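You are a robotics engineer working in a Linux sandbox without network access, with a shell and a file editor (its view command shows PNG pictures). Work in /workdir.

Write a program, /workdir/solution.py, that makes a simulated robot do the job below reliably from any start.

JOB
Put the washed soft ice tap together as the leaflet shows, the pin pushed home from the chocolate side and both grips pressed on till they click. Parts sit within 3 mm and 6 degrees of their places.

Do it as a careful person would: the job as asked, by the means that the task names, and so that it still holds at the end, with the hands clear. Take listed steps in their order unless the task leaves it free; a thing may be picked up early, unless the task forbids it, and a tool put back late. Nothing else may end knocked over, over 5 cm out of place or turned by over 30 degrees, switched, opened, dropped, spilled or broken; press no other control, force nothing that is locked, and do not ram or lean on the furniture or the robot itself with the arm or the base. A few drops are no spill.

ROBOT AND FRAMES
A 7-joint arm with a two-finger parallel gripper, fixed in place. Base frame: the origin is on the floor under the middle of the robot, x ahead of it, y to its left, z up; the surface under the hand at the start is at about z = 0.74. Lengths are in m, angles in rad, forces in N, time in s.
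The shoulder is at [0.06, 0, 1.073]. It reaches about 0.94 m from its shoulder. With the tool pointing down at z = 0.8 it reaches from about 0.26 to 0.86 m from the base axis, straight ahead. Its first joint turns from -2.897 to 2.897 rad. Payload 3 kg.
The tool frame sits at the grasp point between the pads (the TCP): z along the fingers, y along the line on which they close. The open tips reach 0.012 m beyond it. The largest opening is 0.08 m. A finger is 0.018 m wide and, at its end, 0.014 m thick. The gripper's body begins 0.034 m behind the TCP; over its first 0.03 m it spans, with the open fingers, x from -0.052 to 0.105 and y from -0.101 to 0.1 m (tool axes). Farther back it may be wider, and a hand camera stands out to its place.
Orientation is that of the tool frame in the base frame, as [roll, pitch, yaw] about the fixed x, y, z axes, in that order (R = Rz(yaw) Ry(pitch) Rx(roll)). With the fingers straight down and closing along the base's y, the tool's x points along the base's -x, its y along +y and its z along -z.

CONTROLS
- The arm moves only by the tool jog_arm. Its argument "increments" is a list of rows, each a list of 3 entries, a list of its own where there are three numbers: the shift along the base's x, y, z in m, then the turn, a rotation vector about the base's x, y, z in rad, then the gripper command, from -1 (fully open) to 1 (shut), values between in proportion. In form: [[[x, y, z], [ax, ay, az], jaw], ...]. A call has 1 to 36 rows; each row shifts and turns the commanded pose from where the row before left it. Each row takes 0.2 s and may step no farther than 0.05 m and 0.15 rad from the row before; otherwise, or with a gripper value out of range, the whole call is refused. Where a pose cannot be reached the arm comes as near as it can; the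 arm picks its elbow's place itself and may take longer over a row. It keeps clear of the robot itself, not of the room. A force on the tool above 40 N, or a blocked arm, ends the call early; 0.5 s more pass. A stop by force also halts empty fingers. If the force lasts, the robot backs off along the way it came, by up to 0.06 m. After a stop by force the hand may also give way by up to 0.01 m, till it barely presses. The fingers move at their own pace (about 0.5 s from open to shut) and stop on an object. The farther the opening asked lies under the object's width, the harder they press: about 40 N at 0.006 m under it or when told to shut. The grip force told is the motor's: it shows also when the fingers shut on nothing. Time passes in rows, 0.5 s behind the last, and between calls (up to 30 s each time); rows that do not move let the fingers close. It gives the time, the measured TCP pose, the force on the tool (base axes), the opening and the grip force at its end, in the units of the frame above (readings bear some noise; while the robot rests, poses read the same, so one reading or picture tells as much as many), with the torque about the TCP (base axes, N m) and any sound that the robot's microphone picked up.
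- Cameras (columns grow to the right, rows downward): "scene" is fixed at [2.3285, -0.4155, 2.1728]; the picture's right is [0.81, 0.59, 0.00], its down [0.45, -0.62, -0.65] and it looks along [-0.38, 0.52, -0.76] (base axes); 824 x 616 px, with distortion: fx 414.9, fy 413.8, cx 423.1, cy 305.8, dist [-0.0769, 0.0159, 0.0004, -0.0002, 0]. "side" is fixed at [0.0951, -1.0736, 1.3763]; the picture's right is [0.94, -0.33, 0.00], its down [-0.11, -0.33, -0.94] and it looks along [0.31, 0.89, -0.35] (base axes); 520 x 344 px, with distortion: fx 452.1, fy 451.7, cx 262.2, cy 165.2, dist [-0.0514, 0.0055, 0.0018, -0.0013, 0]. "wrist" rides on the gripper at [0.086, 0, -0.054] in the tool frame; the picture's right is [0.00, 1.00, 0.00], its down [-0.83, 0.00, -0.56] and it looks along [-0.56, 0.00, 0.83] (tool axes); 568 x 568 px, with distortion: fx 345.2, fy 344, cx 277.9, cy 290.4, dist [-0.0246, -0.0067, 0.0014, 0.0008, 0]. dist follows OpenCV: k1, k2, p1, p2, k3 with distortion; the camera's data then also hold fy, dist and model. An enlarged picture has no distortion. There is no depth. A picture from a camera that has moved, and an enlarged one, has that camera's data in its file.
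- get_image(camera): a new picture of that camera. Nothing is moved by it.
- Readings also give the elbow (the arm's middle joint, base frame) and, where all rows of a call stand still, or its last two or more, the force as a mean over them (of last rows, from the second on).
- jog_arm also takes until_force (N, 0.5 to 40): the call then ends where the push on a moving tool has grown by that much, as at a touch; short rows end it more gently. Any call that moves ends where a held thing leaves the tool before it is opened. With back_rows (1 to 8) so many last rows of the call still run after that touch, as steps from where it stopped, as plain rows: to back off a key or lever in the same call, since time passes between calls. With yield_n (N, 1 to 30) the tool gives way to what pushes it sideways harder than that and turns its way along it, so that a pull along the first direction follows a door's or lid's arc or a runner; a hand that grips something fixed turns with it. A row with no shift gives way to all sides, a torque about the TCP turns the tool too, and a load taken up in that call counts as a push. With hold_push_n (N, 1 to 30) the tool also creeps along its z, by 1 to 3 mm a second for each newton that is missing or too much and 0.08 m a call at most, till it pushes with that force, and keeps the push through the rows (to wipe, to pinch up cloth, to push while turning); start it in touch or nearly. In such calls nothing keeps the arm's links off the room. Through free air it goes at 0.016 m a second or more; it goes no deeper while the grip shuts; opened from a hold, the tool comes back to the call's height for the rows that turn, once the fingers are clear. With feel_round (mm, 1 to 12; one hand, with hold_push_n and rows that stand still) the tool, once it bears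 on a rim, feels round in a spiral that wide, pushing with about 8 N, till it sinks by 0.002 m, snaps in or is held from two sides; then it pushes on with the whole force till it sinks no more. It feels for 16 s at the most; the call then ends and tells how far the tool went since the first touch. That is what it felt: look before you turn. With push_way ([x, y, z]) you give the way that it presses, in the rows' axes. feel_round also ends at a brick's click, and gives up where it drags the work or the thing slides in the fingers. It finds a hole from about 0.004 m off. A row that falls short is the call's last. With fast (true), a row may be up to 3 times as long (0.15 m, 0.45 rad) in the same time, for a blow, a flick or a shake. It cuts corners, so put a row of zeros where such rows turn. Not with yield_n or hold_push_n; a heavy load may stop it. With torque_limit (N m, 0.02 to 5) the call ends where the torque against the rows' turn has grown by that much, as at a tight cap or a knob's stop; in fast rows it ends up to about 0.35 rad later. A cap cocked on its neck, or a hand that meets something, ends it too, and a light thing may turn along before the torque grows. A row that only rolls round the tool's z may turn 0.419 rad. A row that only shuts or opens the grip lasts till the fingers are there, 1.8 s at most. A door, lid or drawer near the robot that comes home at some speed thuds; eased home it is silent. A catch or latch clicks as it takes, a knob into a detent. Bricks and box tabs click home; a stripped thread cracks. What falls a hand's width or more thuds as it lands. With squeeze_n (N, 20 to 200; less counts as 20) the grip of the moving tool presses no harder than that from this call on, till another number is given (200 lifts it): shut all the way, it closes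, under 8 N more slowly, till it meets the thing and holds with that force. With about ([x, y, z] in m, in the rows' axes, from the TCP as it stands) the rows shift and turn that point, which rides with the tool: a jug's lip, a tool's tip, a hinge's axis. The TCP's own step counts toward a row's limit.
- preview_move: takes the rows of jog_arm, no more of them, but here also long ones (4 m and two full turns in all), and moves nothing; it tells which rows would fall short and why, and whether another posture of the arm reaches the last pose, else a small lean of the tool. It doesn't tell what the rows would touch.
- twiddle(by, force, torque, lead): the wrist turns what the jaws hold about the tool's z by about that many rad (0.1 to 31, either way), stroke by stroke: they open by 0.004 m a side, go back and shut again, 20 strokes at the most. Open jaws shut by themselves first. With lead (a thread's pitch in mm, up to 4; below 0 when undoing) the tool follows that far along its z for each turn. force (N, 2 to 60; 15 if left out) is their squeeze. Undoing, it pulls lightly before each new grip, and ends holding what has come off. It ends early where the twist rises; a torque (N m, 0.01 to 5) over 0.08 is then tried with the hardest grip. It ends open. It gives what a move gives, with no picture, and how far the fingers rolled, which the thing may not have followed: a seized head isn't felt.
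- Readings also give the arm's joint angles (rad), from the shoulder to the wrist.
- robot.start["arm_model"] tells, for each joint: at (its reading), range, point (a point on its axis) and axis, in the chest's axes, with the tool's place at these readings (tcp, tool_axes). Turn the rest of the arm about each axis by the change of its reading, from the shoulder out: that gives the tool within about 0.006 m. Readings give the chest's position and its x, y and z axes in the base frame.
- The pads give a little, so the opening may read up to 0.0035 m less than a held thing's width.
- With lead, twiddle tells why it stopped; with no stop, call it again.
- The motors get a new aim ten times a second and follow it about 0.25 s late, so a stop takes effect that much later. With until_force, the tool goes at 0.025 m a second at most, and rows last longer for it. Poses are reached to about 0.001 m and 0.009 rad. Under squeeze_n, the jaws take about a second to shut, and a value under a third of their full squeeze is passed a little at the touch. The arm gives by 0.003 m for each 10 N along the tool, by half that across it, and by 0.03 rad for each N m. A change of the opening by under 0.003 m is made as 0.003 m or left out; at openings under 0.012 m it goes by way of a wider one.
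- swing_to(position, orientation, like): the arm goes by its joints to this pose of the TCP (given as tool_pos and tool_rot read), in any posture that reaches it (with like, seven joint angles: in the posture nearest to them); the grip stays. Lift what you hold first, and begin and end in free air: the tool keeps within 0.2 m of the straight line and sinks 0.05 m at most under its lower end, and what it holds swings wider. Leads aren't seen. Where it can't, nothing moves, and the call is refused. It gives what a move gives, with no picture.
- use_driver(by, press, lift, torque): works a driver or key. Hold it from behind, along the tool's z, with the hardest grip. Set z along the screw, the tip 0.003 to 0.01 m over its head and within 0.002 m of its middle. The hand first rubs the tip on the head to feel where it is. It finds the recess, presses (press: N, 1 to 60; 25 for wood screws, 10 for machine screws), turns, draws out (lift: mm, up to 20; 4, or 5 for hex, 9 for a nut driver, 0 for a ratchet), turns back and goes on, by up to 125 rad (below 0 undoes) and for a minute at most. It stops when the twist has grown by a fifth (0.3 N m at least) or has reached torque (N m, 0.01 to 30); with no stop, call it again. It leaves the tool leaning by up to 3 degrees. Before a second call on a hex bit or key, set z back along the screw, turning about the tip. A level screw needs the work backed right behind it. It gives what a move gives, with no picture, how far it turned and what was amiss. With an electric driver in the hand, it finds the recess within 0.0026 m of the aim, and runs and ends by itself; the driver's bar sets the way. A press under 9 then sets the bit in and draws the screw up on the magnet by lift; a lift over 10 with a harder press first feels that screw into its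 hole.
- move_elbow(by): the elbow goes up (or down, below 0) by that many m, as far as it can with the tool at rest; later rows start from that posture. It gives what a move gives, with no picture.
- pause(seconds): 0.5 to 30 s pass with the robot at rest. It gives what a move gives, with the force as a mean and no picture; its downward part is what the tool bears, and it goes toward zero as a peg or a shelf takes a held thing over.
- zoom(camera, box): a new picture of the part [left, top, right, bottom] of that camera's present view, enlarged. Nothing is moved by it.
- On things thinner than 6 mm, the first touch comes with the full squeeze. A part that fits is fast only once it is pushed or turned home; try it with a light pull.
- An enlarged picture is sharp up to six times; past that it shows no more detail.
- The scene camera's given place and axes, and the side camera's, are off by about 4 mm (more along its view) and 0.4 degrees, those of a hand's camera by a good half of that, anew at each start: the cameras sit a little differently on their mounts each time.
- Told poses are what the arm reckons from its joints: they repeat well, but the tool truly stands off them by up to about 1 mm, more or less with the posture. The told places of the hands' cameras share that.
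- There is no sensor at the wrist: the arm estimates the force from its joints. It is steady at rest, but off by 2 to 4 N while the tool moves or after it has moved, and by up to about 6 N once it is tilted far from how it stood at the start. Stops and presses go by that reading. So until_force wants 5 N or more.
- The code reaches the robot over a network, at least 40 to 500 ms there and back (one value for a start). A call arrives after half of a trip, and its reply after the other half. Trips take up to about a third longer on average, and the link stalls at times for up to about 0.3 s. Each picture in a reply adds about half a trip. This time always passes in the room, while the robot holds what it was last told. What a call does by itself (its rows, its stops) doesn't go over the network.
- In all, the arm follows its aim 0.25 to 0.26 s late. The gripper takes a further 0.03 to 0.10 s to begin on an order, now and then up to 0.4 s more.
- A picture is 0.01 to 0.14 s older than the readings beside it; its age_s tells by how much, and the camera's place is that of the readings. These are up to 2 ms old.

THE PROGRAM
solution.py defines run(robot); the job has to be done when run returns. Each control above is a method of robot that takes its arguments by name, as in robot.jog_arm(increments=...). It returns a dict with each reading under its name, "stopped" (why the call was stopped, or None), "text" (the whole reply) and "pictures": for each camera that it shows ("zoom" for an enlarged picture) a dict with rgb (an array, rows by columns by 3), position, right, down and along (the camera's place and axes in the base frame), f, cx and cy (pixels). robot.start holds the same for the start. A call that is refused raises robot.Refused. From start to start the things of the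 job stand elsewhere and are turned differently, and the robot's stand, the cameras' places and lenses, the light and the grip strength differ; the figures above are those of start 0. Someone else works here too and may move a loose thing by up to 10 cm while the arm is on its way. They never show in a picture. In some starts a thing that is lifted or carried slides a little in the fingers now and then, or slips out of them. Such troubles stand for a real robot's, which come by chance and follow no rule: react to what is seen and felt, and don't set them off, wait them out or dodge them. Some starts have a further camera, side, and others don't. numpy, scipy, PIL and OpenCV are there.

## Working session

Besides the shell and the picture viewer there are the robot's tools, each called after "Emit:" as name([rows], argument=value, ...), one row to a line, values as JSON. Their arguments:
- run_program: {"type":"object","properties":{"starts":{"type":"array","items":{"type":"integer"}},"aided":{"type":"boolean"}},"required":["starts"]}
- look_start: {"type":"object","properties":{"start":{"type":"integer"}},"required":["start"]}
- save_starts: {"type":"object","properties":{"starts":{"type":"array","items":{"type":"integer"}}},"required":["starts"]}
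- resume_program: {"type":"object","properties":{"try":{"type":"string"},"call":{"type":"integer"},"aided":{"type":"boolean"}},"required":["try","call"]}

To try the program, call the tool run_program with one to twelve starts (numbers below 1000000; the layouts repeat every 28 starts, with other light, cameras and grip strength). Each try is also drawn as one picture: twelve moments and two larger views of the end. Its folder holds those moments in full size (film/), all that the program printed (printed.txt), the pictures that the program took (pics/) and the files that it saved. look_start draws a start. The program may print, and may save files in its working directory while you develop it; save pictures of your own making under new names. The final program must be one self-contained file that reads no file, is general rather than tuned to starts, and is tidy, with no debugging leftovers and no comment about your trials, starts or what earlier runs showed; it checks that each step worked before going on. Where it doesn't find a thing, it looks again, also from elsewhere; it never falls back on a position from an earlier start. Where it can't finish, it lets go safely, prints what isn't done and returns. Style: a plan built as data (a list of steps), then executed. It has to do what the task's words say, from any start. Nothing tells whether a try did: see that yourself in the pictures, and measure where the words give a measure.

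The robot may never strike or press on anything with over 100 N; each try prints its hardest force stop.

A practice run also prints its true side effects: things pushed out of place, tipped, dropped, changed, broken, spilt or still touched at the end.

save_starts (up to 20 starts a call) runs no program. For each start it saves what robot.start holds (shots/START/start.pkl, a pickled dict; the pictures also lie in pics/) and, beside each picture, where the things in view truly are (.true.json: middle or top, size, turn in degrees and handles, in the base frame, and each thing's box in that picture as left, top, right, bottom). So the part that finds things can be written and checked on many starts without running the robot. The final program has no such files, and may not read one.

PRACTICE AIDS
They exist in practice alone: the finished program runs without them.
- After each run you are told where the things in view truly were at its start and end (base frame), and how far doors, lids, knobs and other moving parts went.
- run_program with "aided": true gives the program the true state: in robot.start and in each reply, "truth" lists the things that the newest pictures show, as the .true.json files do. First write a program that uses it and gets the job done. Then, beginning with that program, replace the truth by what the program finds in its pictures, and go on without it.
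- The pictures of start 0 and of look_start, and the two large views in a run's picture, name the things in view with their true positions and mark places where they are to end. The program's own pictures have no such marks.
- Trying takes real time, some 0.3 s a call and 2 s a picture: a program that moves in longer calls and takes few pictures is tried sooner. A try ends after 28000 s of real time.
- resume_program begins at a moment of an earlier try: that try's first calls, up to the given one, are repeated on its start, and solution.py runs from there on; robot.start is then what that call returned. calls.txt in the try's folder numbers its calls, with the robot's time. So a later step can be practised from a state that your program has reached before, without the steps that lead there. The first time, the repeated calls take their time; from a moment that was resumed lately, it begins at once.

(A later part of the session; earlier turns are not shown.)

```bash
cd /workdir && cat src/j_work.py
```

```text
# ---------------------------------------------------------------- doing the steps


@dataclass(frozen=True, eq=False)
class Goal:
    """Poses to bring a part to by a straight run, at a price: in its seat, so far short of home, or on the table."""
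    ends: np.ndarray
    run: np.ndarray
    price: float
    short: float = None


LEVER_LAYS = (([np.eye(4)], 3), ([spin(Y, 10), spin(Y, -10)], 3.5), ([spin(Y, 92), spin(Y, -92), spin(X, 94)], 6))
LAYS = {  # attitudes in which a part may be set down, with their price
    VALVE: (([spin(X, 90)], 3),),
    VANILLA: LEVER_LAYS,
    CHOCOLATE: LEVER_LAYS,
    PIN: (([spin(X, 92)], 3),),
    GRIP: (([np.eye(4)], 3), ([spin(X, 88)], 3.5), ([spin(X, 103)], 4), ([spin(X, 180)], 7))}
OVERRUN = 5 * MM  # a part that goes so far past home has missed its seat
SLIDES = MM * np.array([(x, 0, z) for x, z in ((0, 0), (0, 5), (5, 0), (-5, 0), (0, -5), (0, 10), (7, 7), (-7, 7), (0, 18))])
ASIDES = np.array([(0, 0), (1, 0), (-1, 0), (0, 1), (0, -1), (2, 0), (-2, 0), (0, 2), (0, -2)])


def is_square(kind, tool):
    """Whether this hold is true enough for the seat: a lever's flanks have to lie on the pads."""
    return kind.turned or float(abs(tool[0, 1])) > 0.9


def seat_goals(step, block):
    """The goals in a step's seat, for this pose of the block."""
    home, way = block @ step.home, block[:3, :3] @ step.way
    return [Goal(spun(step.kind, shift(step.clearance * Z - short * way) @ home), (step.lead - short) * way,
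                 (short > 0) + short / 0.06, short) for short in step.rests]


class Fitter:
    """Carries out the steps of the plan, by what it sees and feels."""

    def __init__(self, robot):
        self.arm = Arm(robot)
        self.scene, self.kinematics = Scene(self.arm), self.arm.kinematics
        self.stale, self.neared = True, False
        self.spoilt, self.fetched, self.pressed = set(), [], set()

    def carry_out(self, step):
        self.spoilt, self.fetched, troubles = set(), [], 0
        for _ in range(30):
            try:
                if self.advance(step):
                    return
            except (Trouble, self.arm.robot.Refused) as trouble:
                print(f"{step.words}: {trouble}")
                self.recover()
                troubles += 1
                if troubles > 6:
                    break
        raise Trouble("it wouldn't work")

    def advance(self, step):
        """Do the next thing that the step calls for; tell whether it is done."""
        if self.stale:
            self.scene.take_stock()
            self.stale = False
        elif isinstance(step, Nearing):
            return self.neared or self.draw_near(step)
        elif self.scene.held:
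            self.put(step)
        elif step not in self.scene.seated and self.scene.loose(step.kind):
            self.pick(step)
        elif step not in self.scene.seated:
            self.scene.note_seated(step, self.seat(step)[0])  # it lies nowhere else, so the seat is looked at next
        elif self.is_home(step) and (step in self.pressed or not step.clicks):
            return True
        else:
            self.push(step)
        return False

    def recover(self):
        """Note what the fingers still hold, and get the hand up and away."""
        if self.arm.empty:
            self.scene.held = None
        self.stale = True
        with suppress(Trouble):
            self.rise()

    def rise(self):
        arm, scene = self.arm, self.scene
        if scene.the(BLOCK) and arm.tool[2, 3] < scene.table + 0.25:
            scene.wary = False
            scene.look_over(scene.bearing(arm.tool[:3, 3]))

    def awkwardness(self, block):
        """The price of bringing levers and pin home, each in one go, with the block at this pose."""
        things, total = placed([Thing(BLOCK, block), *self.scene.loose(LEAFLET)]), 0
        for step in FITTINGS:
            if step.kind in (*LEVERS, PIN):
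                obstacles, goal, limit = Obstacles(self.scene.table, things), seat_goals(step, block)[0], 8
                for grasp in grasps(step.kind):
                    if grasp.cost < limit - 0.3 and is_square(step.kind, grasp.tool):
                        reach = reach_to_put(self.kinematics, obstacles, goal.ends, goal.run, grasp, limit - grasp.cost)
                        limit = grasp.cost + reach.cost if reach else limit
                total += limit
            things.append((step.kind.shape, block @ step.home))
        return total

    def handier_place(self, step):
        """A pose for the block that makes the work much easier and crowds nothing, or None."""
        scene, block = self.scene, self.scene.the(BLOCK)
        best, limit = None, self.awkwardness(block.at) - 3
        cloud = scene.obstacles(block).cloud
        for side, share in itertools.product((0, -0.6, 0.6), (0, -1, 1, -0.5, 0.5)):
            way = -step.distance * heading(scene.bearing(block.middle) + side)
            target = nudge(block.at, np.r_[way, share * np.radians(step.degrees) * Z])
            gap = min(BLOCK.shape.distance(apply(inverse(at), cloud)).min() for at in between(block.at, target, 4))
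            price = 0.2 * abs(share) + 0.25 * max(3 - gap / MM, 0)
            price += self.awkwardness(target) if price < limit else 0
            if price < limit:
                best, limit = target, price
        return best

    def draw_near(self, step):
        """If it is worth while, take the block by its middle lug and slide it to a handier place."""
        arm, scene, block = self.arm, self.scene, self.scene.the(BLOCK)
        target, tools, opening = self.handier_place(step), block.at @ LUG_HOLDS, LUG_WIDTH + 6 * MM
        reach = target is not None and best_reach(
            self.kinematics, scene.obstacles(), [(opening, tools, None), (opening, backed(tools, STANDOFF), None)],
            prices=100 * LUG_HOLDS[:, 2, 3])
        if not reach:
            return True
        hold = inverse(block.at) @ reach.tool
        arm.jaws(opening)
        scene.travel(reach.entry, reach.joints)
        scene.check_block(scene.view(apply(block.at, 85 * MM * Z), 90 * MM))
        if not self.close_on(block.at @ hold, LUG_WIDTH, 2.5 * MM):
            self.let_go(opening)
            raise Trouble("the fingers missed the block")
        self.neared = True
        arm.jog(target @ hold, 2 * MM)
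        arm.jog(arm.tool)
        moved = arm.tool @ inverse(hold)
        scene.note(BLOCK, frame(Z, moved[:3, 1], np.r_[moved[:2, 3], scene.table]))
        self.let_go(opening)
        scene.measure_block()
        return True

    def seat(self, step):
        """The part's pose at home and its way there, in the base frame."""
        block = self.scene.the(BLOCK).at
        return block @ step.home, block[:3, :3] @ step.way

    def table_goals(self, step, part=None):
        """The ways to set a part down at a free place, but for the one in which it lies there already."""
        scene, shape = self.scene, step.kind.shape
        place, home = scene.free_place(part), self.seat(step)[0]
        fitted = pose(turn((scene.bearing(place) - scene.bearing(home[:3, 3])) * Z) @ home[:3, :3])
        for faces, price in LAYS[step.kind]:
            if part and part in self.fetched and min(angle(face[2, :3], part.at[2, :3]) for face in faces) < 0.3:
                continue
            ends = []
            for face, yaw in itertools.product(faces, (0, -45, 45, -90, 90)):
                if abs(face[2, 2]) < 0.5 and step.kind is not PIN:
                    bearing = scene.bearing(place) + np.pi - np.arctan2(face[1, 2], face[0, 2])
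                else:
                    bearing = np.arctan2(*(fitted @ inverse(face))[[1, 0], 0])
                end = spin(Z, yaw + np.degrees(bearing)) @ face
                end[:3, 3] = place - apply(end, shape.middle) * (1, 1, 0) - apply(end, shape.corners)[:, 2].min() * Z
                if yaw == 0 or abs(face[2, 2]) < 0.99 or not step.kind.turned:
                    ends.append(spun(step.kind, end))
            yield Goal(np.vstack(ends), -30 * MM * Z, price)

    def last_goal(self):
        """The way to set the held part down just as it is held, with the fingers pointing down."""
        hold = self.scene.held
        length = max(apply(hold.at, hold.kind.shape.corners)[:, 2].max(), TIP + 3 * MM)
        return Goal(shift(self.scene.free_place() + length * Z) @ SPINS @ spin(X, 180) @ hold.at, -30 * MM * Z, 20)

    def pick(self, step):
        """Take up the part that is easiest to bring to the seat, be it by way of a free place."""
        scene, best, limit = self.scene, None, np.inf
        for skew in (0, 18, 35):
            for part in scene.loose(step.kind):
                obstacles = scene.obstacles(part)
                for goal in seat_goals(step, scene.the(BLOCK).at) * (skew == 0) + [*self.table_goals(step, part)]:
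                    holds = [grasp for grasp in grasps(step.kind) if grasp not in self.spoilt
                             and (goal.short is None or is_square(step.kind, grasp.tool))]
                    price = goal.price + skew / 10
                    move = plan_move(self.kinematics, obstacles, part, holds, goal.ends, goal.run, limit - price, skew)
                    if move:
                        best, limit = (part, *move[:2]), price + sum(item.cost for item in move)
        if best is None:
            scene.forget_loose()
            self.spoilt.clear()
            raise Trouble(f"the {step.kind.name} can't be taken where it lies")
        self.grasp(*best)
        if not self.arm.jog(shift(LIFT * Z) @ self.arm.aim, 4 * MM, until_force=15):
            raise Trouble(f"lifting the {step.kind.name} was {self.arm.reading['stopped']}")
        self.check_hold()

    def grasp(self, part, grasp, reach):
        """Make sure that the part is still there, and close the fingers on it."""
        arm, scene, shape = self.arm, self.scene, part.kind.shape
        self.spoilt.add(grasp)
        arm.jaws(reach.opening)
        scene.travel(reach.entry, reach.joints)
        view = scene.view(part.middle, shape.radius + 5 * MM)
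        at, quality = best_fit([view], shape, [part.at], (3, 2, 1.2, 0.7, 0.4), spring((1.5, 1.5, 0.5), (1, 1, 2)),
                               blockers=scene.others(part))
        if quality < 0.45:
            scene.forget(part)
            raise Trouble(f"the {part.kind.name} is no longer where it was")
        tool = at @ inverse(part.at) @ reach.tool
        scene.forget(part)
        if not self.close_on(tool, grasp.width, (8 if reach.askew else 2.5) * MM):
            self.let_go(reach.opening)
            raise Trouble(f"the fingers missed the {part.kind.name}")
        error = (inverse(arm.tool) @ tool)[:3, 3] * (1, 0, 1)
        scene.held = Hold(part.kind, shift(error) @ inverse(grasp.tool), arm.width,
                          is_square(part.kind, grasp.tool) and not reach.askew)
        self.spoilt.remove(grasp)

    def close_on(self, tool, width, excess):
        """Feel the way to a pose and shut the fingers; tell whether they hold a thing of this width or a little more."""
        arm = self.arm
        if arm.jog(backed(tool, 30 * MM), 4 * MM, until_force=10):
            arm.jog(tool, 1.5 * MM, until_force=8)
        if np.linalg.norm(difference(tool, arm.tool)[:3]) > 3 * MM:
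            return False
        arm.jaws(0)
        return -2.5 * MM < arm.width + MM - width < excess

    def ease(self, way):
        """Take the load off an arm that is being held back from its aim along this way."""
        lag = difference(self.arm.aim, self.arm.tool)[:3] @ way
        if lag > 1.5 * MM:
            self.arm.jog(shift((0.5 * MM - lag) * way) @ self.arm.aim)

    def let_go(self, opening):
        """Open the fingers and draw them back."""
        self.arm.jaws(opening)
        self.scene.held = None
        self.arm.jog(backed(self.arm.aim, RETREAT), 5 * MM)

    def check_hold(self):
        """See how the part sits in the fingers, in which it may have slid."""
        arm, hold = self.arm, self.scene.held
        if arm.empty:
            raise Trouble(f"the {hold.kind.name} has slipped out of the fingers")
        shape, tool = hold.kind.shape, arm.tool
        view = self.scene.view(apply(tool @ hold.at, shape.middle), shape.radius + 10 * MM, of_load=True)
        droop = 0.7 + np.linalg.norm(apply(hold.at, shape.middle)) / (20 * MM)
        at, quality = best_fit([view], shape, [tool @ hold.at], (3, 2, 1.2, 0.7, 0.4),
                               spring((0.6, 0.3, 0.6), (0.3, droop, 0.3), tool[:3, :3]), tool[:3, 3])
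        firm = abs(arm.width - hold.width) < MM
        roll = 0.3 if firm else 5
        slides = [tool @ shift(slide) @ spin(Y, pitch) @ hold.at for pitch in (0, -8, 8, -18, 18, -32, 32) for slide in SLIDES]
        slid, better = best_fit([view], shape, slides if quality < 0.7 else slides[:1], (4, 3, 2, 1.2, 0.7, 0.4),
                                spring((4, 0.3, 4), (roll, 8, roll), tool[:3, :3]), tool[:3, 3], enough=0.85)
        needed = 0.64 if len(self.fetched) < 3 else 0.4
        if better > max(quality + 0.18, 0.55):
            at, quality, needed = slid, better, needed + 0.18
        hold.at = inverse(tool) @ at
        hold.sure &= firm and quality > needed

    def put(self, step):
        """Bring the held part to its seat or, where the hold doesn't allow that, set it down; stop if it slides."""
        scene, hold = self.scene, self.scene.held
        grasp, obstacles = Grasp(inverse(hold.at), hold.width + MM, 0), scene.obstacles()
        goals = seat_goals(step, scene.the(BLOCK).at) * hold.sure + [*self.table_goals(step), self.last_goal()]
        options = [(goal, reach_to_put(self.kinematics, obstacles, goal.ends, goal.run, grasp, np.inf)) for goal in goals]
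        for goal, reach in sorted((pair for pair in options if pair[1]), key=lambda pair: pair[0].price + pair[1].cost):
            route = scene.route(reach.entry, reach.joints)
            if route:
                scene.follow(route)
                self.check_hold()
                if pose_distances(hold.kind.shape, inverse(grasp.tool)[None], hold.at, hold.kind.turned)[0] < 6 * MM:
                    if goal.short is None:
                        self.set_down(reach.tool @ inverse(grasp.tool), reach.opening)
                    elif hold.sure:
                        self.insert(step, goal.short, reach.opening)
                return
        raise Trouble(f"the {hold.kind.name} can't be put anywhere as it is held")

    def set_down(self, end, opening):
        """Lower the held part till it meets the table, let go, and see how it has come to lie."""
        arm, scene, hold = self.arm, self.scene, self.scene.held
        tool = end @ inverse(hold.at)
        lowest = apply(tool, hand_corners(opening))[:, 2].min() - scene.table
        if arm.jog(shift(8 * MM * Z) @ tool, 3 * MM, until_force=8):
            arm.jog(shift(-min(lowest - MM, 6 * MM) * Z) @ tool, 0.7 * MM, until_force=6)
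        if arm.tool[2, 3] - tool[2, 3] > 15 * MM:
            arm.jog(shift(30 * MM * Z) @ tool, 5 * MM)
            raise Trouble(f"the {hold.kind.name} met something above the table")
        self.ease(-Z)
        self.let_go(opening)
        part = scene.examine(hold.kind, apply(end, hold.kind.shape.middle))
        self.stale = part is None
        self.fetched.append(part)

    def insert(self, step, short, opening):
        """Bring the held part into its seat; where it catches, try a little to the side."""
        arm, scene, hold = self.arm, self.scene, self.scene.held
        scene.check_block(scene.view(apply(scene.the(BLOCK).at, 85 * MM * Z), 90 * MM))
        home, way = self.seat(step)
        home = hold.kind.nearest(home, arm.tool @ hold.at)
        across = scene.the(BLOCK).at[:3, 1 if step.kind is PIN else 0]
        before = shift(-(step.depth + 5 * MM) * way)
        self.pressed.discard(step)
        for aside in step.play * ASIDES @ [across, np.cross(across, way)]:
            end = shift(aside + step.clearance * Z) @ home @ inverse(hold.at)
            if not arm.jog(before @ end, 3 * MM, until_force=10):
                break
            end = shift(self.miss(way)) @ end
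            if arm.jog(before @ end):
                left = self.press(step, end, short)
                entered = step in self.pressed if step.clicks else -OVERRUN < left < max(short + 4 * MM, 0.3 * step.depth)
                if entered or arm.empty:
                    return self.leave(step, opening)
            arm.jog(before @ end, 3 * MM)
            self.check_hold()
            if not hold.sure:
                break
        arm.jog(shift(-step.lead * way) @ end, 3 * MM)
        hold.sure = False
        print(f"{step.words}: the {hold.kind.name} won't go in as it is held")

    def miss(self, way):
        """By how much the arm misses its aim across this way, at the held part's leading end."""
        arm, hold = self.arm, self.scene.held
        corners = apply(hold.at, hold.kind.shape.corners)
        ahead = apply(arm.tool, corners) @ way
        lead = corners[ahead > ahead.max() - 1.5 * MM].mean(0)
        miss = apply(arm.aim, lead) - apply(arm.tool, lead)
        miss -= (miss @ way) * way
        return miss * ramp(np.linalg.norm(miss), 0.4 * MM, MM)

    def press(self, step, end, short=0.0):
        """Push the held part along its way till it stops, clicks or is far enough; tell how far it is from home."""
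        arm, way = self.arm, self.seat(step)[1]
        for past in [step.over, 2.4 * step.over] if step.clicks else [-short or step.over]:
            arm.heard = ""
            free = arm.jog(shift(past * way) @ end, MM, until_force=step.force)
            self.ease(way)
            left = (end[:3, 3] - arm.tool[:3, 3]) @ way
            if step.clicks and ("snap" in arm.heard or (not free and not arm.empty and abs(left) < 2.5 * MM)):
                self.pressed.add(step)
            if step in self.pressed or not free or left < -1.5 * MM:
                break
        return left

    def leave(self, step, opening):
        """Let go of the held part in its seat."""
        arm, scene = self.arm, self.scene
        if step.clearance:
            arm.jog(shift(-0.7 * step.clearance * Z) @ arm.aim)
        scene.note_seated(step, arm.tool @ scene.held.at)
        self.let_go(opening)

    def is_home(self, step):
        """See where the part is in its seat; tell whether that is home."""
        scene, part, shape = self.scene, self.scene.seated[step], step.kind.shape
        cloud = apply(part.at, shape.cloud)
        middle = np.median(cloud[BLOCK.shape.distance(apply(inverse(scene.the(BLOCK).at), cloud)) > 0], 0)
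        views = []
        for _ in range(3):
            views.append(scene.look(middle, 80 * MM, 0.2, views, subject=[part]))
            scene.check_block(views[-1])
            home, way = self.seat(step)
            home = part.kind.nearest(home, part.at)
            short = np.clip((home[:3, 3] - part.at[:3, 3]) @ way, 0, None)
            starts = [shift(-back * way) @ home for back in (short, *np.arange(0, step.depth + 5 * MM, 5 * MM))]
            stiffness = spring(np.abs(step.way) * 4 + 0.7, (4 if step.kind in (*LEVERS, GRIP) else 1, 1, 1),
                               scene.the(BLOCK).at[:3, :3])
            at, quality = best_fit(views, shape, starts, (3, 2, 1.2, 0.7, 0.4), stiffness, blockers=scene.others(part),
                                   enough=0.75)
            if quality > 0.55:
                part.at = at
                error = difference(part.kind.nearest(at, home), home)
                if np.linalg.norm(error[:3]) < 2.2 * MM and np.linalg.norm(error[3:]) < np.radians(4):
                    return True
                if len(views) > 1:
                    return False
        scene.forget(part)
        raise Trouble(f"the {part.kind.name} isn't in its seat")

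    def push(self, step):
        """Take hold of a part that is in its seat, and bring it home, or as far toward it as that hold allows."""
        scene, part = self.scene, self.scene.seated[step]
        home, way = self.seat(step)
        home, obstacles = part.kind.nearest(home, part.at), scene.obstacles(part)
        best, limit = None, np.inf
        for short in step.rests:
            for grasp in grasps(part.kind):
                price = grasp.cost + 3 * (short > 0) + short / 0.03
                if grasp not in self.spoilt and (short == 0 or short + 10 * MM < (home - part.at)[:3, 3] @ way):
                    reach = reach_to_take(self.kinematics, obstacles, part, grasp, limit - price, shift(-short * way) @ home)
                    if reach:
                        best, limit = (grasp, reach, short), price + reach.cost
        if best is None:
            raise Trouble(f"the {part.kind.name} can't be reached in its seat")
        grasp, reach, short = best
        self.grasp(part, grasp, reach)
        home = part.kind.nearest(home, self.arm.tool @ scene.held.at)
        self.press(step, shift(step.clearance * Z) @ home @ inverse(scene.held.at), short)
        self.leave(step, reach.opening)

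    def finish(self):
        """Leave nothing in the fingers, and the hand clear of the work."""
        arm, scene = self.arm, self.scene
        with suppress(Trouble):
            for _ in range(3):
                if scene.held:
                    scene.held.sure = False
                    self.put(next(step for step in FITTINGS if step.kind is scene.held.kind))
        if scene.held:
            arm.jog(shift((scene.table - arm.tool[2, 3]) * Z) @ arm.aim, 2 * MM, until_force=6)
            self.let_go(arm.width + 8 * MM)
        with suppress(Trouble):
            self.rise()


def run(robot):
    fitter, done = Fitter(robot), []
    for step in PLAN:
        try:
            fitter.carry_out(step)
        except Trouble:
            print("Not done:", "; ".join(other.words for other in FITTINGS if other is step or other not in done))
            break
        done.append(step)
    fitter.finish()
```

```bash
cd /workdir && head -40 runs/025_start71/log.txt | cut -c1-200; ls runs/025_start71 runs/025_start71/pics | head -70
```

```text
SURVEY cpu1
   1 2s jog_a 1  p[ 240.7  301.7 1022.5] F[0.  0.1 0. ] w13.7 g0  
   2 4s swing 0  p[ 530.1  331.1 1121. ] F[ 0.2 -0.1  0.4] w13.7 g0  
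   4 9s swing 0  p[ 375.   480.9 1121.6] F[ 1.5 -0.2  0. ] w13.7 g0  
   6 13s swing 0  p[ 627.9   88.6 1121. ] F[-0.3  1.2  0.9] w13.7 g0  
MEASURE_BLOCK cpu6
   8 21s swing 0  p[197.6 288.1 976.7] F[-0.1 -1.5  0.7] w13.7 g0  
   10 27s swing 0  p[244.8 336.2 960.1] F[ 0.5 -0.9  1.1] w13.7 g0  
   12 30s swing 0  p[284.4 251.4 943.2] F[ 0.7  0.  -0.4] w13.7 g0  
   14 37s swing 0  p[133.2 313.4 961.4] F[1.  0.3 0.9] w13.7 g0  
   16 39s swing 0  p[181.5 322.9 972.8] F[-1.2 -0.6  0.6] w13.7 g0  
TROUBLE in measure_block: the tap block doesn't look as it should
RECOVER cpu10
   18 46s swing 0  p[ 263.7  538.5 1122.2] F[0.  0.8 0.2] w13.7 g0  
SURVEY cpu10
   20 48s jog_a 1  p[ 263.6  538.4 1122.3] F[0.  0.8 0.3] w13.7 g0  
   21 49s swing 0  p[ 307.1  520.  1122. ] F[1.1 0.3 0.5] w13.7 g0  
   23 54s swing 0  p[   4.9  573.2 1121.8] F[ 1.7 -0.3  1. ] w13.7 g0  
   25 57s swing 0  p[ 449.5  423.4 1121.8] F[0.3 1.6 0.8] w13.7 g0  
MEASURE_BLOCK cpu16
   27 66s swing 0  p[ 15.4 328.2 977.6] F[ 0.4  0.4 -1.1] w13.7 g0  
   29 72s swing 0  p[ 41.2 390.2 961.4] F[-0.5 -0.3  0.8] w13.7 g0  
   31 74s swing 0  p[110.9 327.1 944.1] F[-0.1  0.8 -0.1] w13.7 g0  
   33 78s swing 0  p[-52.5 393.9 944.5] F[-0.2 -0.8  0.9] w13.7 g0  
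   REFUSED swing_to it found no way there; nothing moved
   35 88s jog_a 36 {'until_force': 15} p[-84.5 347.3 956.8] F[-0.2  0.5 -0.3] w13.7 g0  
   36 91s jog_a 36 {'until_force': 15} p[-87.1 340.8 956.4] F[ 0.7 -0.4  0.3] w13.7 g0  {'out of reach, approached as far as the arm can': "row 6 (row 6: the arm would meet the robot's body; short by 
   37 93s jog_a 20 {'until_force': 15} p[-86.  339.6 956.4] F[ 0.3 -0.1  1.1] w13.7 g0  {'out of reach, approached as far as the arm can': "row 3 (row 3: the arm would meet the robot's body; short by 
TROUBLE in measure_block: the tap block doesn't look as it should
RECOVER cpu19
   39 98s swing 0  p[-166.6  529.2 1121.9] F[0.2 0.6 0.3] w13.7 g0  
SURVEY cpu19
   41 100s jog_a 1  p[-166.7  529.  1121.9] F[0.1 0.5 0.4] w13.7 g0  
   42 102s swing 0  p[ -18.9  570.1 1122.2] F[-0.2 -1.4  1.8] w13.7 g0  
   44 105s swing 0  p[-300.7  449.2 1122.4] F[ 1.4 -0.3  0.2] w13.7 g0  
   46 108s swing 0  p[ 156.3  566.9 1122.3] F[ 1.  -0.2 -0.8] w13.7 g0  
MEASURE_BLOCK cpu24
   48 116s swing 0  p[ 27.2 326.5 977.4] F[0.2 1.3 1.6] w13.7 g0  
   50 122s swing 0  p[ 53.6 388.5 962.1] F[ 0.5 -0.8  0.3] w13.7 g0  
   52 124s swing 0  p[122.6 325.8 944.8] F[0.4 1.4 1.6] w13.7 g0  
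runs/025_start71:
calls.txt
film
film.png
log.txt
pics
printed.txt
solution.py

runs/025_start71/pics:
000_scene.json
000_scene.png
000_side.json
000_side.png
000_wrist.json
000_wrist.png
003_wrist.json
003_wrist.png
006_wrist.json
006_wrist.png
008_wrist.json
008_wrist.png
011_zoom.json
011_zoom.png
014_zoom.json
014_zoom.png
016_zoom.json
016_zoom.png
019_zoom.json
019_zoom.png
021_zoom.json
021_zoom.png
024_wrist.json
024_wrist.png
027_wrist.json
027_wrist.png
030_wrist.json
030_wrist.png
032_wrist.json
032_wrist.png
035_zoom.json
035_zoom.png
038_zoom.json
038_zoom.png
040_zoom.json
040_zoom.png
043_zoom.json
043_zoom.png
049_zoom.json
049_zoom.png
052_wrist.json
052_wrist.png
055_wrist.json
055_wrist.png
058_wrist.json
058_wrist.png
060_wrist.json
060_wrist.png
063_zoom.json
063_zoom.png
065_zoom.json
065_zoom.png
068_zoom.json
068_zoom.png
070_zoom.json
070_zoom.png
072_zoom.json
072_zoom.png
075_wrist.json
075_wrist.png
```

```bash
cd /workdir && cat mont.py && cat dev.py && python3 mont.py /tmp/m.png runs/025_start71/pics/00{0_scene,3_wrist,6_wrist,8_wrist}.png runs/025_start71/pics/0{11,14}_zoom.png
```

```text
import sys,cv2,numpy as np
def mont(files,out,cols,size=None,labels=None):
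    ims=[cv2.imread(f) if isinstance(f,str) else f for f in files]
    if size: ims=[cv2.resize(i,size,interpolation=cv2.INTER_AREA if i.shape[1]>size[0] else cv2.INTER_CUBIC) for i in ims]
    h=max(i.shape[0] for i in ims); w=max(i.shape[1] for i in ims)
    rows=(len(ims)+cols-1)//cols
    M=np.zeros((rows*h,cols*w,3),np.uint8)
    for k,i in enumerate(ims):
        i=i.copy()
        if labels: cv2.putText(i,str(labels[k]),(5,20),0,0.6,(0,255,0),2)
        M[k//cols*h:k//cols*h+i.shape[0],k%cols*w:k%cols*w+i.shape[1]]=i
    cv2.imwrite(out,M)
if __name__=='__main__':
    mont(sys.argv[3:],sys.argv[1],int(sys.argv[2]))
import glob,json,pickle,time,sys,os
for _f in sorted(glob.glob('/workdir/src/[a-y]_*.py')): exec(compile(open(_f).read(),_f,'exec'))
from mont import mont
np.set_printoptions(precision=2,suppress=True,linewidth=200)
def loadpic(f):
    d=json.load(open(f[:-4]+'.json')); d['rgb']=cv2.imread(f)[:,:,::-1].copy(); return d
def overlay(view,things,scale=1,flip=True,col=(0,255,0)):
    im=cv2.resize(view.rgb[:,:,::-1],None,fx=scale,fy=scale,interpolation=cv2.INTER_CUBIC).copy()
    for shape,at in things:
        p,w,o,c=shape.lines(at,view.eye,view.blockers)
        for u in (view.project(p)+0.5)*scale-0.5:
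            if abs(u).max()<5000: cv2.circle(im,(int(round(u[0]*16)),int(round(u[1]*16))),14,col,-1,cv2.LINE_AA,4)
    return im[::-1,::-1].copy() if flip else im
def tpose(c,yaw,mid): return shift(c)@spin(Z,yaw)@shift(-np.array(mid))

PAL=np.array([(255,255,255),(150,150,150),(0,230,255),(20,70,150),(255,0,255),(0,0,255),(200,100,0),(60,110,60),(0,0,0),(0,0,0)],np.uint8)
def classim(v,flip=True):
    c=v.colours.copy(); c[STEEL]*=0.8; c[RED]*=1.1; c[PLAIN]=0.5; c[PAPER]=0; im=PAL[c.argmax(0)]
    return im[::-1,::-1].copy() if flip else im
def M(o): return pose(Rotation.from_euler('xyz',o['tool_rot']).as_matrix(),o['tool_pos'])
def truths(s):
    out=[]
    for k in (s%28,s%28+28):
        for f in glob.glob(f'/workdir/shots/{k}/pics/*.true.json'):
            for t in json.load(open(f))['things']:
                if not any(u['name']==t['name'] and np.linalg.norm(np.subtract(u['centre'],t['centre']))<0.004 for u in out): out.append(t)
    return out
def dataset(s):
    d=sorted(glob.glob(f'/workdir/runs/*_start{s}/data.pkl'))[-1]; D=pickle.load(open(d,'rb')); d=os.path.dirname(d)
    for e,f in zip(D['log'],sorted(glob.glob(f"{d}/pics/*.png"))[-len(D['log']):]):
        v=View(loadpic(f),D['tint']); v.pose=v.told@D['corr']; v.blockers=[(fingers_shape(round(e['width'],3)),e['tool'])]; v.tool=e['tool']; e['view']=v
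    K={k.name:k for k in FIXTURES}; D['things']=[Thing(K[n],at) for n,at in D['things']]
    D['over']=[e['view'] for e in D['log'] if e['tag']=='over']; D['block']=[e['view'] for e in D['log'] if e['tag']=='block']
    P=[e for e in D['log'] if isinstance(e['tag'],dict)]
    D['parts']=[(P[k]['tag'],[P[k]['view'],P[k+1]['view']]) for k in range(0,len(P),2)]
    return D
KINDS={'draw valve':VALVE,'vanilla lever':VANILLA,'chocolate lever':CHOCOLATE,'pivot pin':PIN,'lever grip':GRIP}
class Mock:
    class Refused(Exception): pass
    def __init__(s,n):
        s.start=pickle.load(open(f'/workdir/shots/{n}/start.pkl','rb')); s.o=dict(s.start); s.K=Kinematics(s.start); s.log=[]
    def put(s,T,q):
        s.o=dict(s.o,tool_pos=T[:3,3].tolist(),tool_rot=Rotation.from_matrix(T[:3,:3]).as_euler('xyz').tolist(),stopped=None); s.o['joint angles']=list(q); return s.o
    def swing_to(s,position,orientation,like):
        s.log.append('swing'); return s.put(pose(Rotation.from_euler('xyz',orientation).as_matrix(),position),like)Traceback (most recent call last):
  File "/workdir/mont.py", line 14, in <module>
    mont(sys.argv[3:],sys.argv[1],int(sys.argv[2]))
                                  ~~~^^^^^^^^^^^^^
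ValueError: invalid literal for int() with base 10: 'runs/025_start71/pics/000_scene.png'
```

```bash
cd /workdir && cat src/d_fit.py src/d_search.py
```

```text
# ---------------------------------------------------------------- pictures and model fitting


class View:
    """A picture without distortion, with the camera's pose as told and as calibrated."""

    def __init__(self, picture, tint=(0.2, 0.33)):
        self.rgb = np.ascontiguousarray(picture["rgb"])
        self.f, self.centre = picture["f"], np.array([picture["cx"], picture["cy"]])
        if "dist" in picture:
            lens = np.array([[self.f, 0, self.centre[0]], [0, picture["fy"], self.centre[1]], [0, 0, 1]])
            ideal = np.array([[self.f, 0, self.centre[0]], [0, self.f, self.centre[1]], [0, 0, 1]])
            maps = cv2.initUndistortRectifyMap(lens, np.array(picture["dist"], float), None, ideal,
                                               self.rgb.shape[1::-1], cv2.CV_32FC1)
            self.rgb = cv2.remap(self.rgb, *maps, cv2.INTER_LINEAR, borderMode=cv2.BORDER_REPLICATE)
        self.pose = self.told = frame(picture["along"], picture["down"], picture["position"])
        self.size = np.array(self.rgb.shape[1::-1])
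        self.blockers = []
        self.tint = tint
        self.smooth = {}

    @property
    def eye(self):
        return self.pose[:3, 3]

    def depth(self, points):
        return (points - self.eye) @ self.pose[:3, 2]

    def project(self, points):
        local = (np.asarray(points) - self.eye) @ self.pose[:3, :3]
        return self.centre + self.f * local[..., :2] / np.maximum(local[..., 2:], 1e-3)

    def contains(self, pixels, border=2):
        return np.all((pixels >= border) & (pixels <= self.size - 1 - border), -1)

    def rays(self, pixels):
        flat = (np.asarray(pixels) - self.centre) / self.f
        return np.concatenate([flat, np.ones_like(flat[..., :1])], -1) @ self.pose[:3, :3].T

    def on_level(self, pixels, height):
        rays = self.rays(pixels)
        return self.eye + rays * ((height - self.eye[2]) / np.minimum(rays[..., 2:], -1e-3))

    def tones(self, blur):
        """The picture on a scale that shows edges in the dark as well, smoothed."""
        blur = max(0.8, round(blur * 2) / 2)
        if blur not in self.smooth:
            self.smooth[blur] = cv2.GaussianBlur(np.log(self.rgb.astype(np.float32) + 25), (0, 0), blur)
        return self.smooth[blur]

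    @cached_property
    def hues(self):
        """Per pixel: red over green, green over blue, and brightness against the whole picture, as logs."""
        red, green, blue = np.log(cv2.GaussianBlur(self.rgb.astype(np.float32), (0, 0), 0.8) + 4).transpose(2, 0, 1)
        return red - green, green - blue, green - np.percentile(green, 65)

    @cached_property
    def colours(self):
        """For each colour, how well each pixel has it, from 0 to 1. Hues count from that of the table."""
        warm, rich, light = self.hues[0] - self.tint[0], self.hues[1] - self.tint[1], self.hues[2]
        maps = np.zeros((PLAIN + 1, *light.shape), np.float32)
        maps[BLUE] = ramp(warm, -0.28, -0.42) * ramp(rich, -0.25, -0.4)
        maps[RED] = ramp(warm, 0.65, 0.95) * ramp(light + warm, -1.0, -0.6)
        maps[YELLOW] = ramp(rich - 2.5 * np.maximum(warm, 0), 0.15, 0.35) * ramp(warm, -0.35, -0.2) * ramp(light, -1.6, -1.1)
        maps[BROWN] = ramp(warm - 0.25 * np.maximum(rich, 0), 0.1, 0.22) * ramp(light, -0.2, -0.5) * (1 - maps[RED])
        maps[BLACK] = ramp(light + 0.5 * maps[BLUE], -0.55, -0.9) * ramp(warm, 0.4, 0.2)
        maps[BLACK] *= 1 - ramp(warm, -0.4, -0.6) * ramp(rich, -0.25, -0.1)
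        pale = ramp(rich + warm, -0.12, -0.24) * (1 - maps[BLUE]) * ramp(warm, -0.6, -0.45)
        maps[WHITE] = np.maximum(pale * ramp(light, -1.1, -0.7), maps[RED])
        maps[STEEL] = np.maximum(pale, 0.5 * maps[BLACK])
        maps[PAPER] = cv2.medianBlur(pale.astype(np.float32), 5)
        maps[WOOD] = ramp(np.abs(warm), 0.11, 0.07) * ramp(np.abs(rich), 0.18, 0.12) * ramp(light, -0.55, -0.4)
        return maps

    def cover(self, solids, at, grown):
        """The pixels that these pieces cover, with a border of so many m."""
        covered = np.zeros(self.size[::-1], np.uint8)
        for solid in solids:
            corners = apply(at, solid.corners)
            depth = self.depth(corners) - 0.01
            ahead, behind = corners[depth > 0, None], corners[depth <= 0]
            if len(ahead):
                cuts = ahead + (behind - ahead) * (depth[depth > 0, None] / (depth[depth > 0, None] - depth[depth <= 0]))[..., None]
                outline = cv2.convexHull(self.project(np.vstack([ahead[:, 0], *cuts])).clip(-3e4, 3e4).astype(np.int32))
                cv2.fillConvexPoly(covered, outline, 1)
                border = int(min(2 * grown * self.f / max(depth.mean(), 0.03), 100))
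                cv2.polylines(covered, [outline], True, 1, border + 1)
        return covered > 0


def ramp(values, none, full):
    return np.clip((values - none) / (full - none), 0, 1)


def sample(image, pixels):
    pixels = pixels.astype(np.float32)
    return cv2.remap(image, pixels[..., 0], pixels[..., 1], cv2.INTER_LINEAR, borderMode=cv2.BORDER_REPLICATE)


@dataclass
class Match:
    """Model edge points in one view, and how far across the edge the picture has each, in m."""
    points: np.ndarray
    across: np.ndarray
    offset: np.ndarray
    weight: np.ndarray


def match_edges(view, shape, at, reach, blockers=()):
    """Search the picture for the model's edges, so far to either side of them."""
    points, ways, out, colours = shape.lines(at, view.eye, [*view.blockers, *blockers])
    pixels = view.project(points)
    tangent = view.project(points + 0.1 * MM * ways) - pixels
    scale = view.f / np.maximum(view.depth(points), 0.01)
    keep = view.contains(pixels, 4) & (np.linalg.norm(tangent, axis=1) > 0.03 * MM * scale)
    if keep.sum() < 8:
        return None
    points, pixels, tangent, scale = points[keep], pixels[keep], unit(tangent[keep]), scale[keep]
    out, colours = view.project(points + 0.1 * MM * out[keep]) - pixels, colours[keep]
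    normal = tangent[:, ::-1] * (1, -1)
    normal *= np.where(np.sum(normal * out, 1) < 0, -1, 1)[:, None]
    span = max(reach * np.median(scale), 3.0)
    stride = max(span / 14, 0.7)
    steps = np.arange(-int(span / stride) - 2, int(span / stride) + 3) * stride
    image = view.tones(0.8 * stride)
    line = pixels[:, None] + steps[:, None] * normal[:, None]
    side = max(1.5, 0.35 * MM * np.median(scale))
    profile = sum(sample(image, line + k * side * tangent[:, None]) for k in (-1, 0, 1)) / 3
    slope = np.linalg.norm(profile[:, 2:] - profile[:, :-2], axis=2)
    before, here, after, steps = slope[:, :-2], slope[:, 1:-1], slope[:, 2:], steps[2:-2]
    peaks = (here >= before) & (here > after)
    merit = peaks * np.sqrt(np.minimum(here, 0.5)) * np.exp(-0.5 * (steps / (0.7 * span)) ** 2)
    beside = max(0.7 * MM * np.median(scale), 2.0) * normal[:, None]
    for colour in set(colours) - {PLAIN}:
        rows = (colours == colour) & out.any(1)
        if rows.any():
            inner, outer = (sample(view.colours[colour], line[rows, 2:-2] + k * beside[rows]) for k in (-1, 1))
            merit[rows] *= 0.35 + np.maximum(inner - outer, -0.25)
    pick = np.arange(len(points)), merit.argmax(1)
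    bend = np.minimum(before[pick] - 2 * here[pick] + after[pick], -1e-6)
    found = steps[pick[1]] + stride * np.clip(0.5 * (before[pick] - after[pick]) / bend, -0.5, 0.5)
    weight = peaks[pick] * np.clip((here[pick] - 0.015) / 0.06, 0, 1)
    slant = np.sum(normal * (pixels - view.centre), 1) / view.f
    across = np.column_stack([normal, -slant]) @ view.pose[:3, :3].T
    return Match(points, across, found / scale, weight)


def robust(residual, width):
    return np.clip(1 - (residual / width) ** 2, 0, 1) ** 2


def motion_rows(match, about):
    """How the matched points' offsets change as the thing shifts and turns about a point."""
    return np.hstack([match.across, np.cross(match.points - about, match.across)])


def spring(places=(10, 10, 10), degrees=(20, 20, 20), axes=np.eye(3)):
    """The stiffness that stands for a pose known within so many mm and degrees, along the given axes."""
    both = np.kron(np.eye(2), axes)
    return both @ np.diag(np.r_[np.array(places) * MM, np.radians(degrees)] ** -2.0) @ both.T


FREE = spring()
ON_THE_TABLE = spring((15, 15, 0.01), (0.01, 0.01, 10))


def fit(views, shape, at, reaches, stiffness=FREE, about=None, blockers=()):
    """The pose near the given one that lays the model's edges on those of the pictures.

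    The edges are sought within each of the reaches (mm) in turn; a spring holds the pose at a point.
    """
    pivot = shift(shape.middle if about is None else apply(inverse(at), about))
    first = now = at @ pivot
    for reach in np.array(reaches) * MM:
        matches = [match_edges(view, shape, now @ inverse(pivot), reach, blockers) for view in views]
        matches = [match for match in matches if match is not None]
        if not matches:
            break
        rows = np.vstack([motion_rows(match, now[:3, 3]) for match in matches])
        offset = np.concatenate([match.offset for match in matches])
        weight = np.concatenate([match.weight * 30 / max(len(match.weight), 300) for match in matches])
        weight /= max(0.35 * reach, 0.15 * MM) ** 2
        step, pull = np.zeros(6), stiffness @ difference(first, now)
        for width in (1.5, 1.0, 0.7, 0.5):
            trust = weight * robust(offset - rows @ step, max(width * reach, 0.25 * MM))
            step = np.linalg.solve(rows.T @ (rows * trust[:, None]) + stiffness, rows.T @ (trust * offset) + pull)
        now = nudge(now, step)
    return now @ inverse(pivot)


def agreement(views, shape, at, tolerance=0.5, blockers=()):
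    """The share of the model's edges that the pictures show within so many mm."""
    matches = [match_edges(view, shape, at, 2.5 * tolerance * MM, blockers) for view in views]
    hits = [match.weight * robust(match.offset, 2 * tolerance * MM) for match in matches if match is not None]
    return float(np.concatenate(hits).mean()) if hits else 0.0


def best_fit(views, shape, starts, reaches, stiffness=FREE, about=None, blockers=(), enough=1.0):
    """Of the fits from these starts, the one that agrees best, or the first that agrees well enough; and how well."""
    best = (None, 0.0)
    for start in starts:
        at = fit(views, shape, start, reaches, stiffness, about, blockers)
        quality = agreement(views, shape, at, max(0.5, 0.6 * reaches[-1]), blockers)
        if best[0] is None or quality > best[1]:
            best = (at, quality)
        if quality > enough:
            break
    return best


def calibrate(views, shape, at):
    """An upright thing's pose and a correction of the camera's pose in its own frame, from fits in single views; or None."""
    centred = at @ shift(shape.middle)
    normal, right = np.zeros((12, 12)), np.zeros(12)
    normal[6:, 6:] = np.diag(np.r_[[2 * MM] * 3, [0.004] * 3] ** -2.0)
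    normal[3, 3] = normal[4, 4] = 0.001 ** -2
    right[3:5] = normal[3, 3] * np.cross(at[:3, 2], Z)[:2]
    used = 0
    for view in views:
        sideways = [view.pose[:3, :2] @ (x, y) for x in (0, 5 * MM, -5 * MM) for y in (0, 5 * MM, -5 * MM)]
        seen, quality = best_fit([view], shape, [shift(step) @ at for step in sideways], (6, 4, 3, 2, 1.2, 0.7, 0.4),
                                 spring((6, 6, 6), (0.4, 0.4, 1.2)), enough=0.7)
        if quality < 0.45:
            continue
        match = match_edges(view, shape, seen, 0.6 * MM)
        rows = motion_rows(match, centred[:3, 3])
        spread = np.linalg.inv(rows.T @ (rows * match.weight[:, None]) / (1.5 * MM) ** 2 + FREE)
        weight = np.linalg.inv(spread + np.diag(np.r_[[0.3 * MM] * 3, [0.001] * 3] ** 2))
        axes = view.pose[:3, :3]
        effect = np.block([[np.eye(3), np.zeros((3, 3)), -axes, cross_matrix(centred[:3, 3] - view.eye) @ axes],
                           [np.zeros((3, 3)), np.eye(3), np.zeros((3, 3)), -axes]])
        normal += effect.T @ weight @ effect
        right += effect.T @ weight @ difference(seen @ shift(shape.middle), centred)
        used += 1
    if used < 3:
        return None
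    step = np.linalg.solve(normal, right)
    return nudge(centred, step[:6]) @ shift(-shape.middle), nudge(np.eye(4), step[6:])


# ---------------------------------------------------------------- searching pictures by colour


def evidence(view, known):
    """Per colour and pixel: 1 where it shows, -2 on bare ground, 0 on the fingers, known things and the picture's rim."""
    unknown = np.ones(view.size[::-1], bool)
    for shape, at in [*view.blockers, *known]:
        unknown &= ~view.cover(shape.solids, at, 1.5 * MM)
    unknown[[0, -1]] = unknown[:, [0, -1]] = False
    ground = np.maximum(view.colours[WOOD], view.colours[BLUE])
    return (view.colours - (1 - view.colours) * (0.4 + 1.6 * ground)) * unknown


def colour_scores(views, maps, shape, poses, near):
    """How much of its own colours the shape covers at each of the poses; about 1 at best if it is near this place."""
    points = (apply_each(poses, shape.dots[:, :3]) - near).astype(np.float32)
    normals = (shape.dots[:, 3:6] @ poses[:, :3, :3].transpose(0, 2, 1)).astype(np.float32)
    colours, total = shape.dots[:, 6].astype(int), 0
    for view, colour_map in zip(views, maps):
        sight = (view.eye - near).astype(np.float32) - points
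        size = np.maximum(np.einsum("nki,nki->nk", normals, sight), 0) * np.einsum("nki,nki->nk", sight, sight) ** -1.5
        pixels = (view.project(points + near) + 0.5).clip(0, view.size - 1).astype(int)
        total += np.sum(size * colour_map[colours, pixels[..., 1], pixels[..., 0]], 1) * np.sum((view.eye - near) ** 2)
    return 4 * total / (len(colours) * len(views))


def pose_distances(shape, poses, other, turned):
    """How far a shape's points lie apart between each of the poses and another; turned shapes may spin."""
    marks = shape.middle + shape.radius * (np.array([Z, -Z]) if turned else np.vstack([np.eye(3), -np.eye(3)]))
    return np.linalg.norm(apply_each(poses, marks) - apply(other, marks), axis=2).max(1)


def distinct(shape, poses, scores, count, turned=False, apart=0.45):
    """The indices of the best poses that differ from one another."""
    scores, chosen = scores.copy(), []
    while len(chosen) < count and scores.max() > -np.inf:
        chosen.append(scores.argmax())
        scores[pose_distances(shape, poses, poses[chosen[-1]], turned) < apart * shape.radius] = -np.inf
    return chosen


def colour_search(views, maps, shape, poses, keep):
    """Let the best of these poses slide and spin by ever smaller random steps; gives poses and scores, best first."""
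    random, poses = np.random.default_rng(0), np.asarray(poses)
    sizes = np.array([0.1 * shape.radius, 0.1 * shape.radius, 0, 0, 0, 0.12])

    def stepped(parents, steps):
        moved = parents.copy()
        moved[:, :3, :3] = turn(steps[:, 3:]) @ moved[:, :3, :3]
        moved[:, :3, 3] += steps[:, :3]
        return moved

    near = np.median(poses[:, :3, 3], 0) + shape.middle
    for count, scales in ((3 * keep, (1, 1, 0.8, 0.8)), (keep, (0.8, 0.6, 0.6, 0.5, 0.4, 0.3, 0.2, 0.15)), (keep, ())):
        scores = colour_scores(views, maps, shape, poses, near)
        chosen = distinct(shape, poses, scores, count)
        poses, scores = poses[chosen], scores[chosen]
        for scale in scales:
            steps = random.normal(size=(len(poses), 30, 6)) * sizes * scale
            children = stepped(np.repeat(poses, 30, 0), steps.reshape(-1, 6))
            best = np.argsort(-colour_scores(views, maps, shape, children, near).reshape(-1, 30))[:, :5]
            poses = stepped(poses, np.take_along_axis(steps, best[..., None], 1).mean(1))
    return poses, scores


def blobs(view, colour_map, level, thinnest):
    """Patches of a colour that are so many m thick at least: places on that level, areas in m², pixel masks."""
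    scale = view.f / (view.eye[2] - level)
    size = max(2, round(thinnest * scale))
    mask = cv2.morphologyEx((colour_map > 0).astype(np.uint8), cv2.MORPH_OPEN, np.ones((size, size), np.uint8))
    count, labels, stats, centres = cv2.connectedComponentsWithStats(mask)
    places = view.on_level(centres, level)
    areas = stats[:, cv2.CC_STAT_AREA] * (view.depth(places) / view.f) ** 2
    return [(places[k], areas[k], labels == k) for k in 1 + np.argsort(-areas[1:])[:30]]
```

```bash
cd /workdir && python3 mont.py /tmp/m.png 3 runs/025_start71/pics/00{3_wrist,6_wrist,8_wrist}.png runs/025_start71/pics/0{11_zoom,24_wrist,27_wrist}.png
```

```text
(no output)
```

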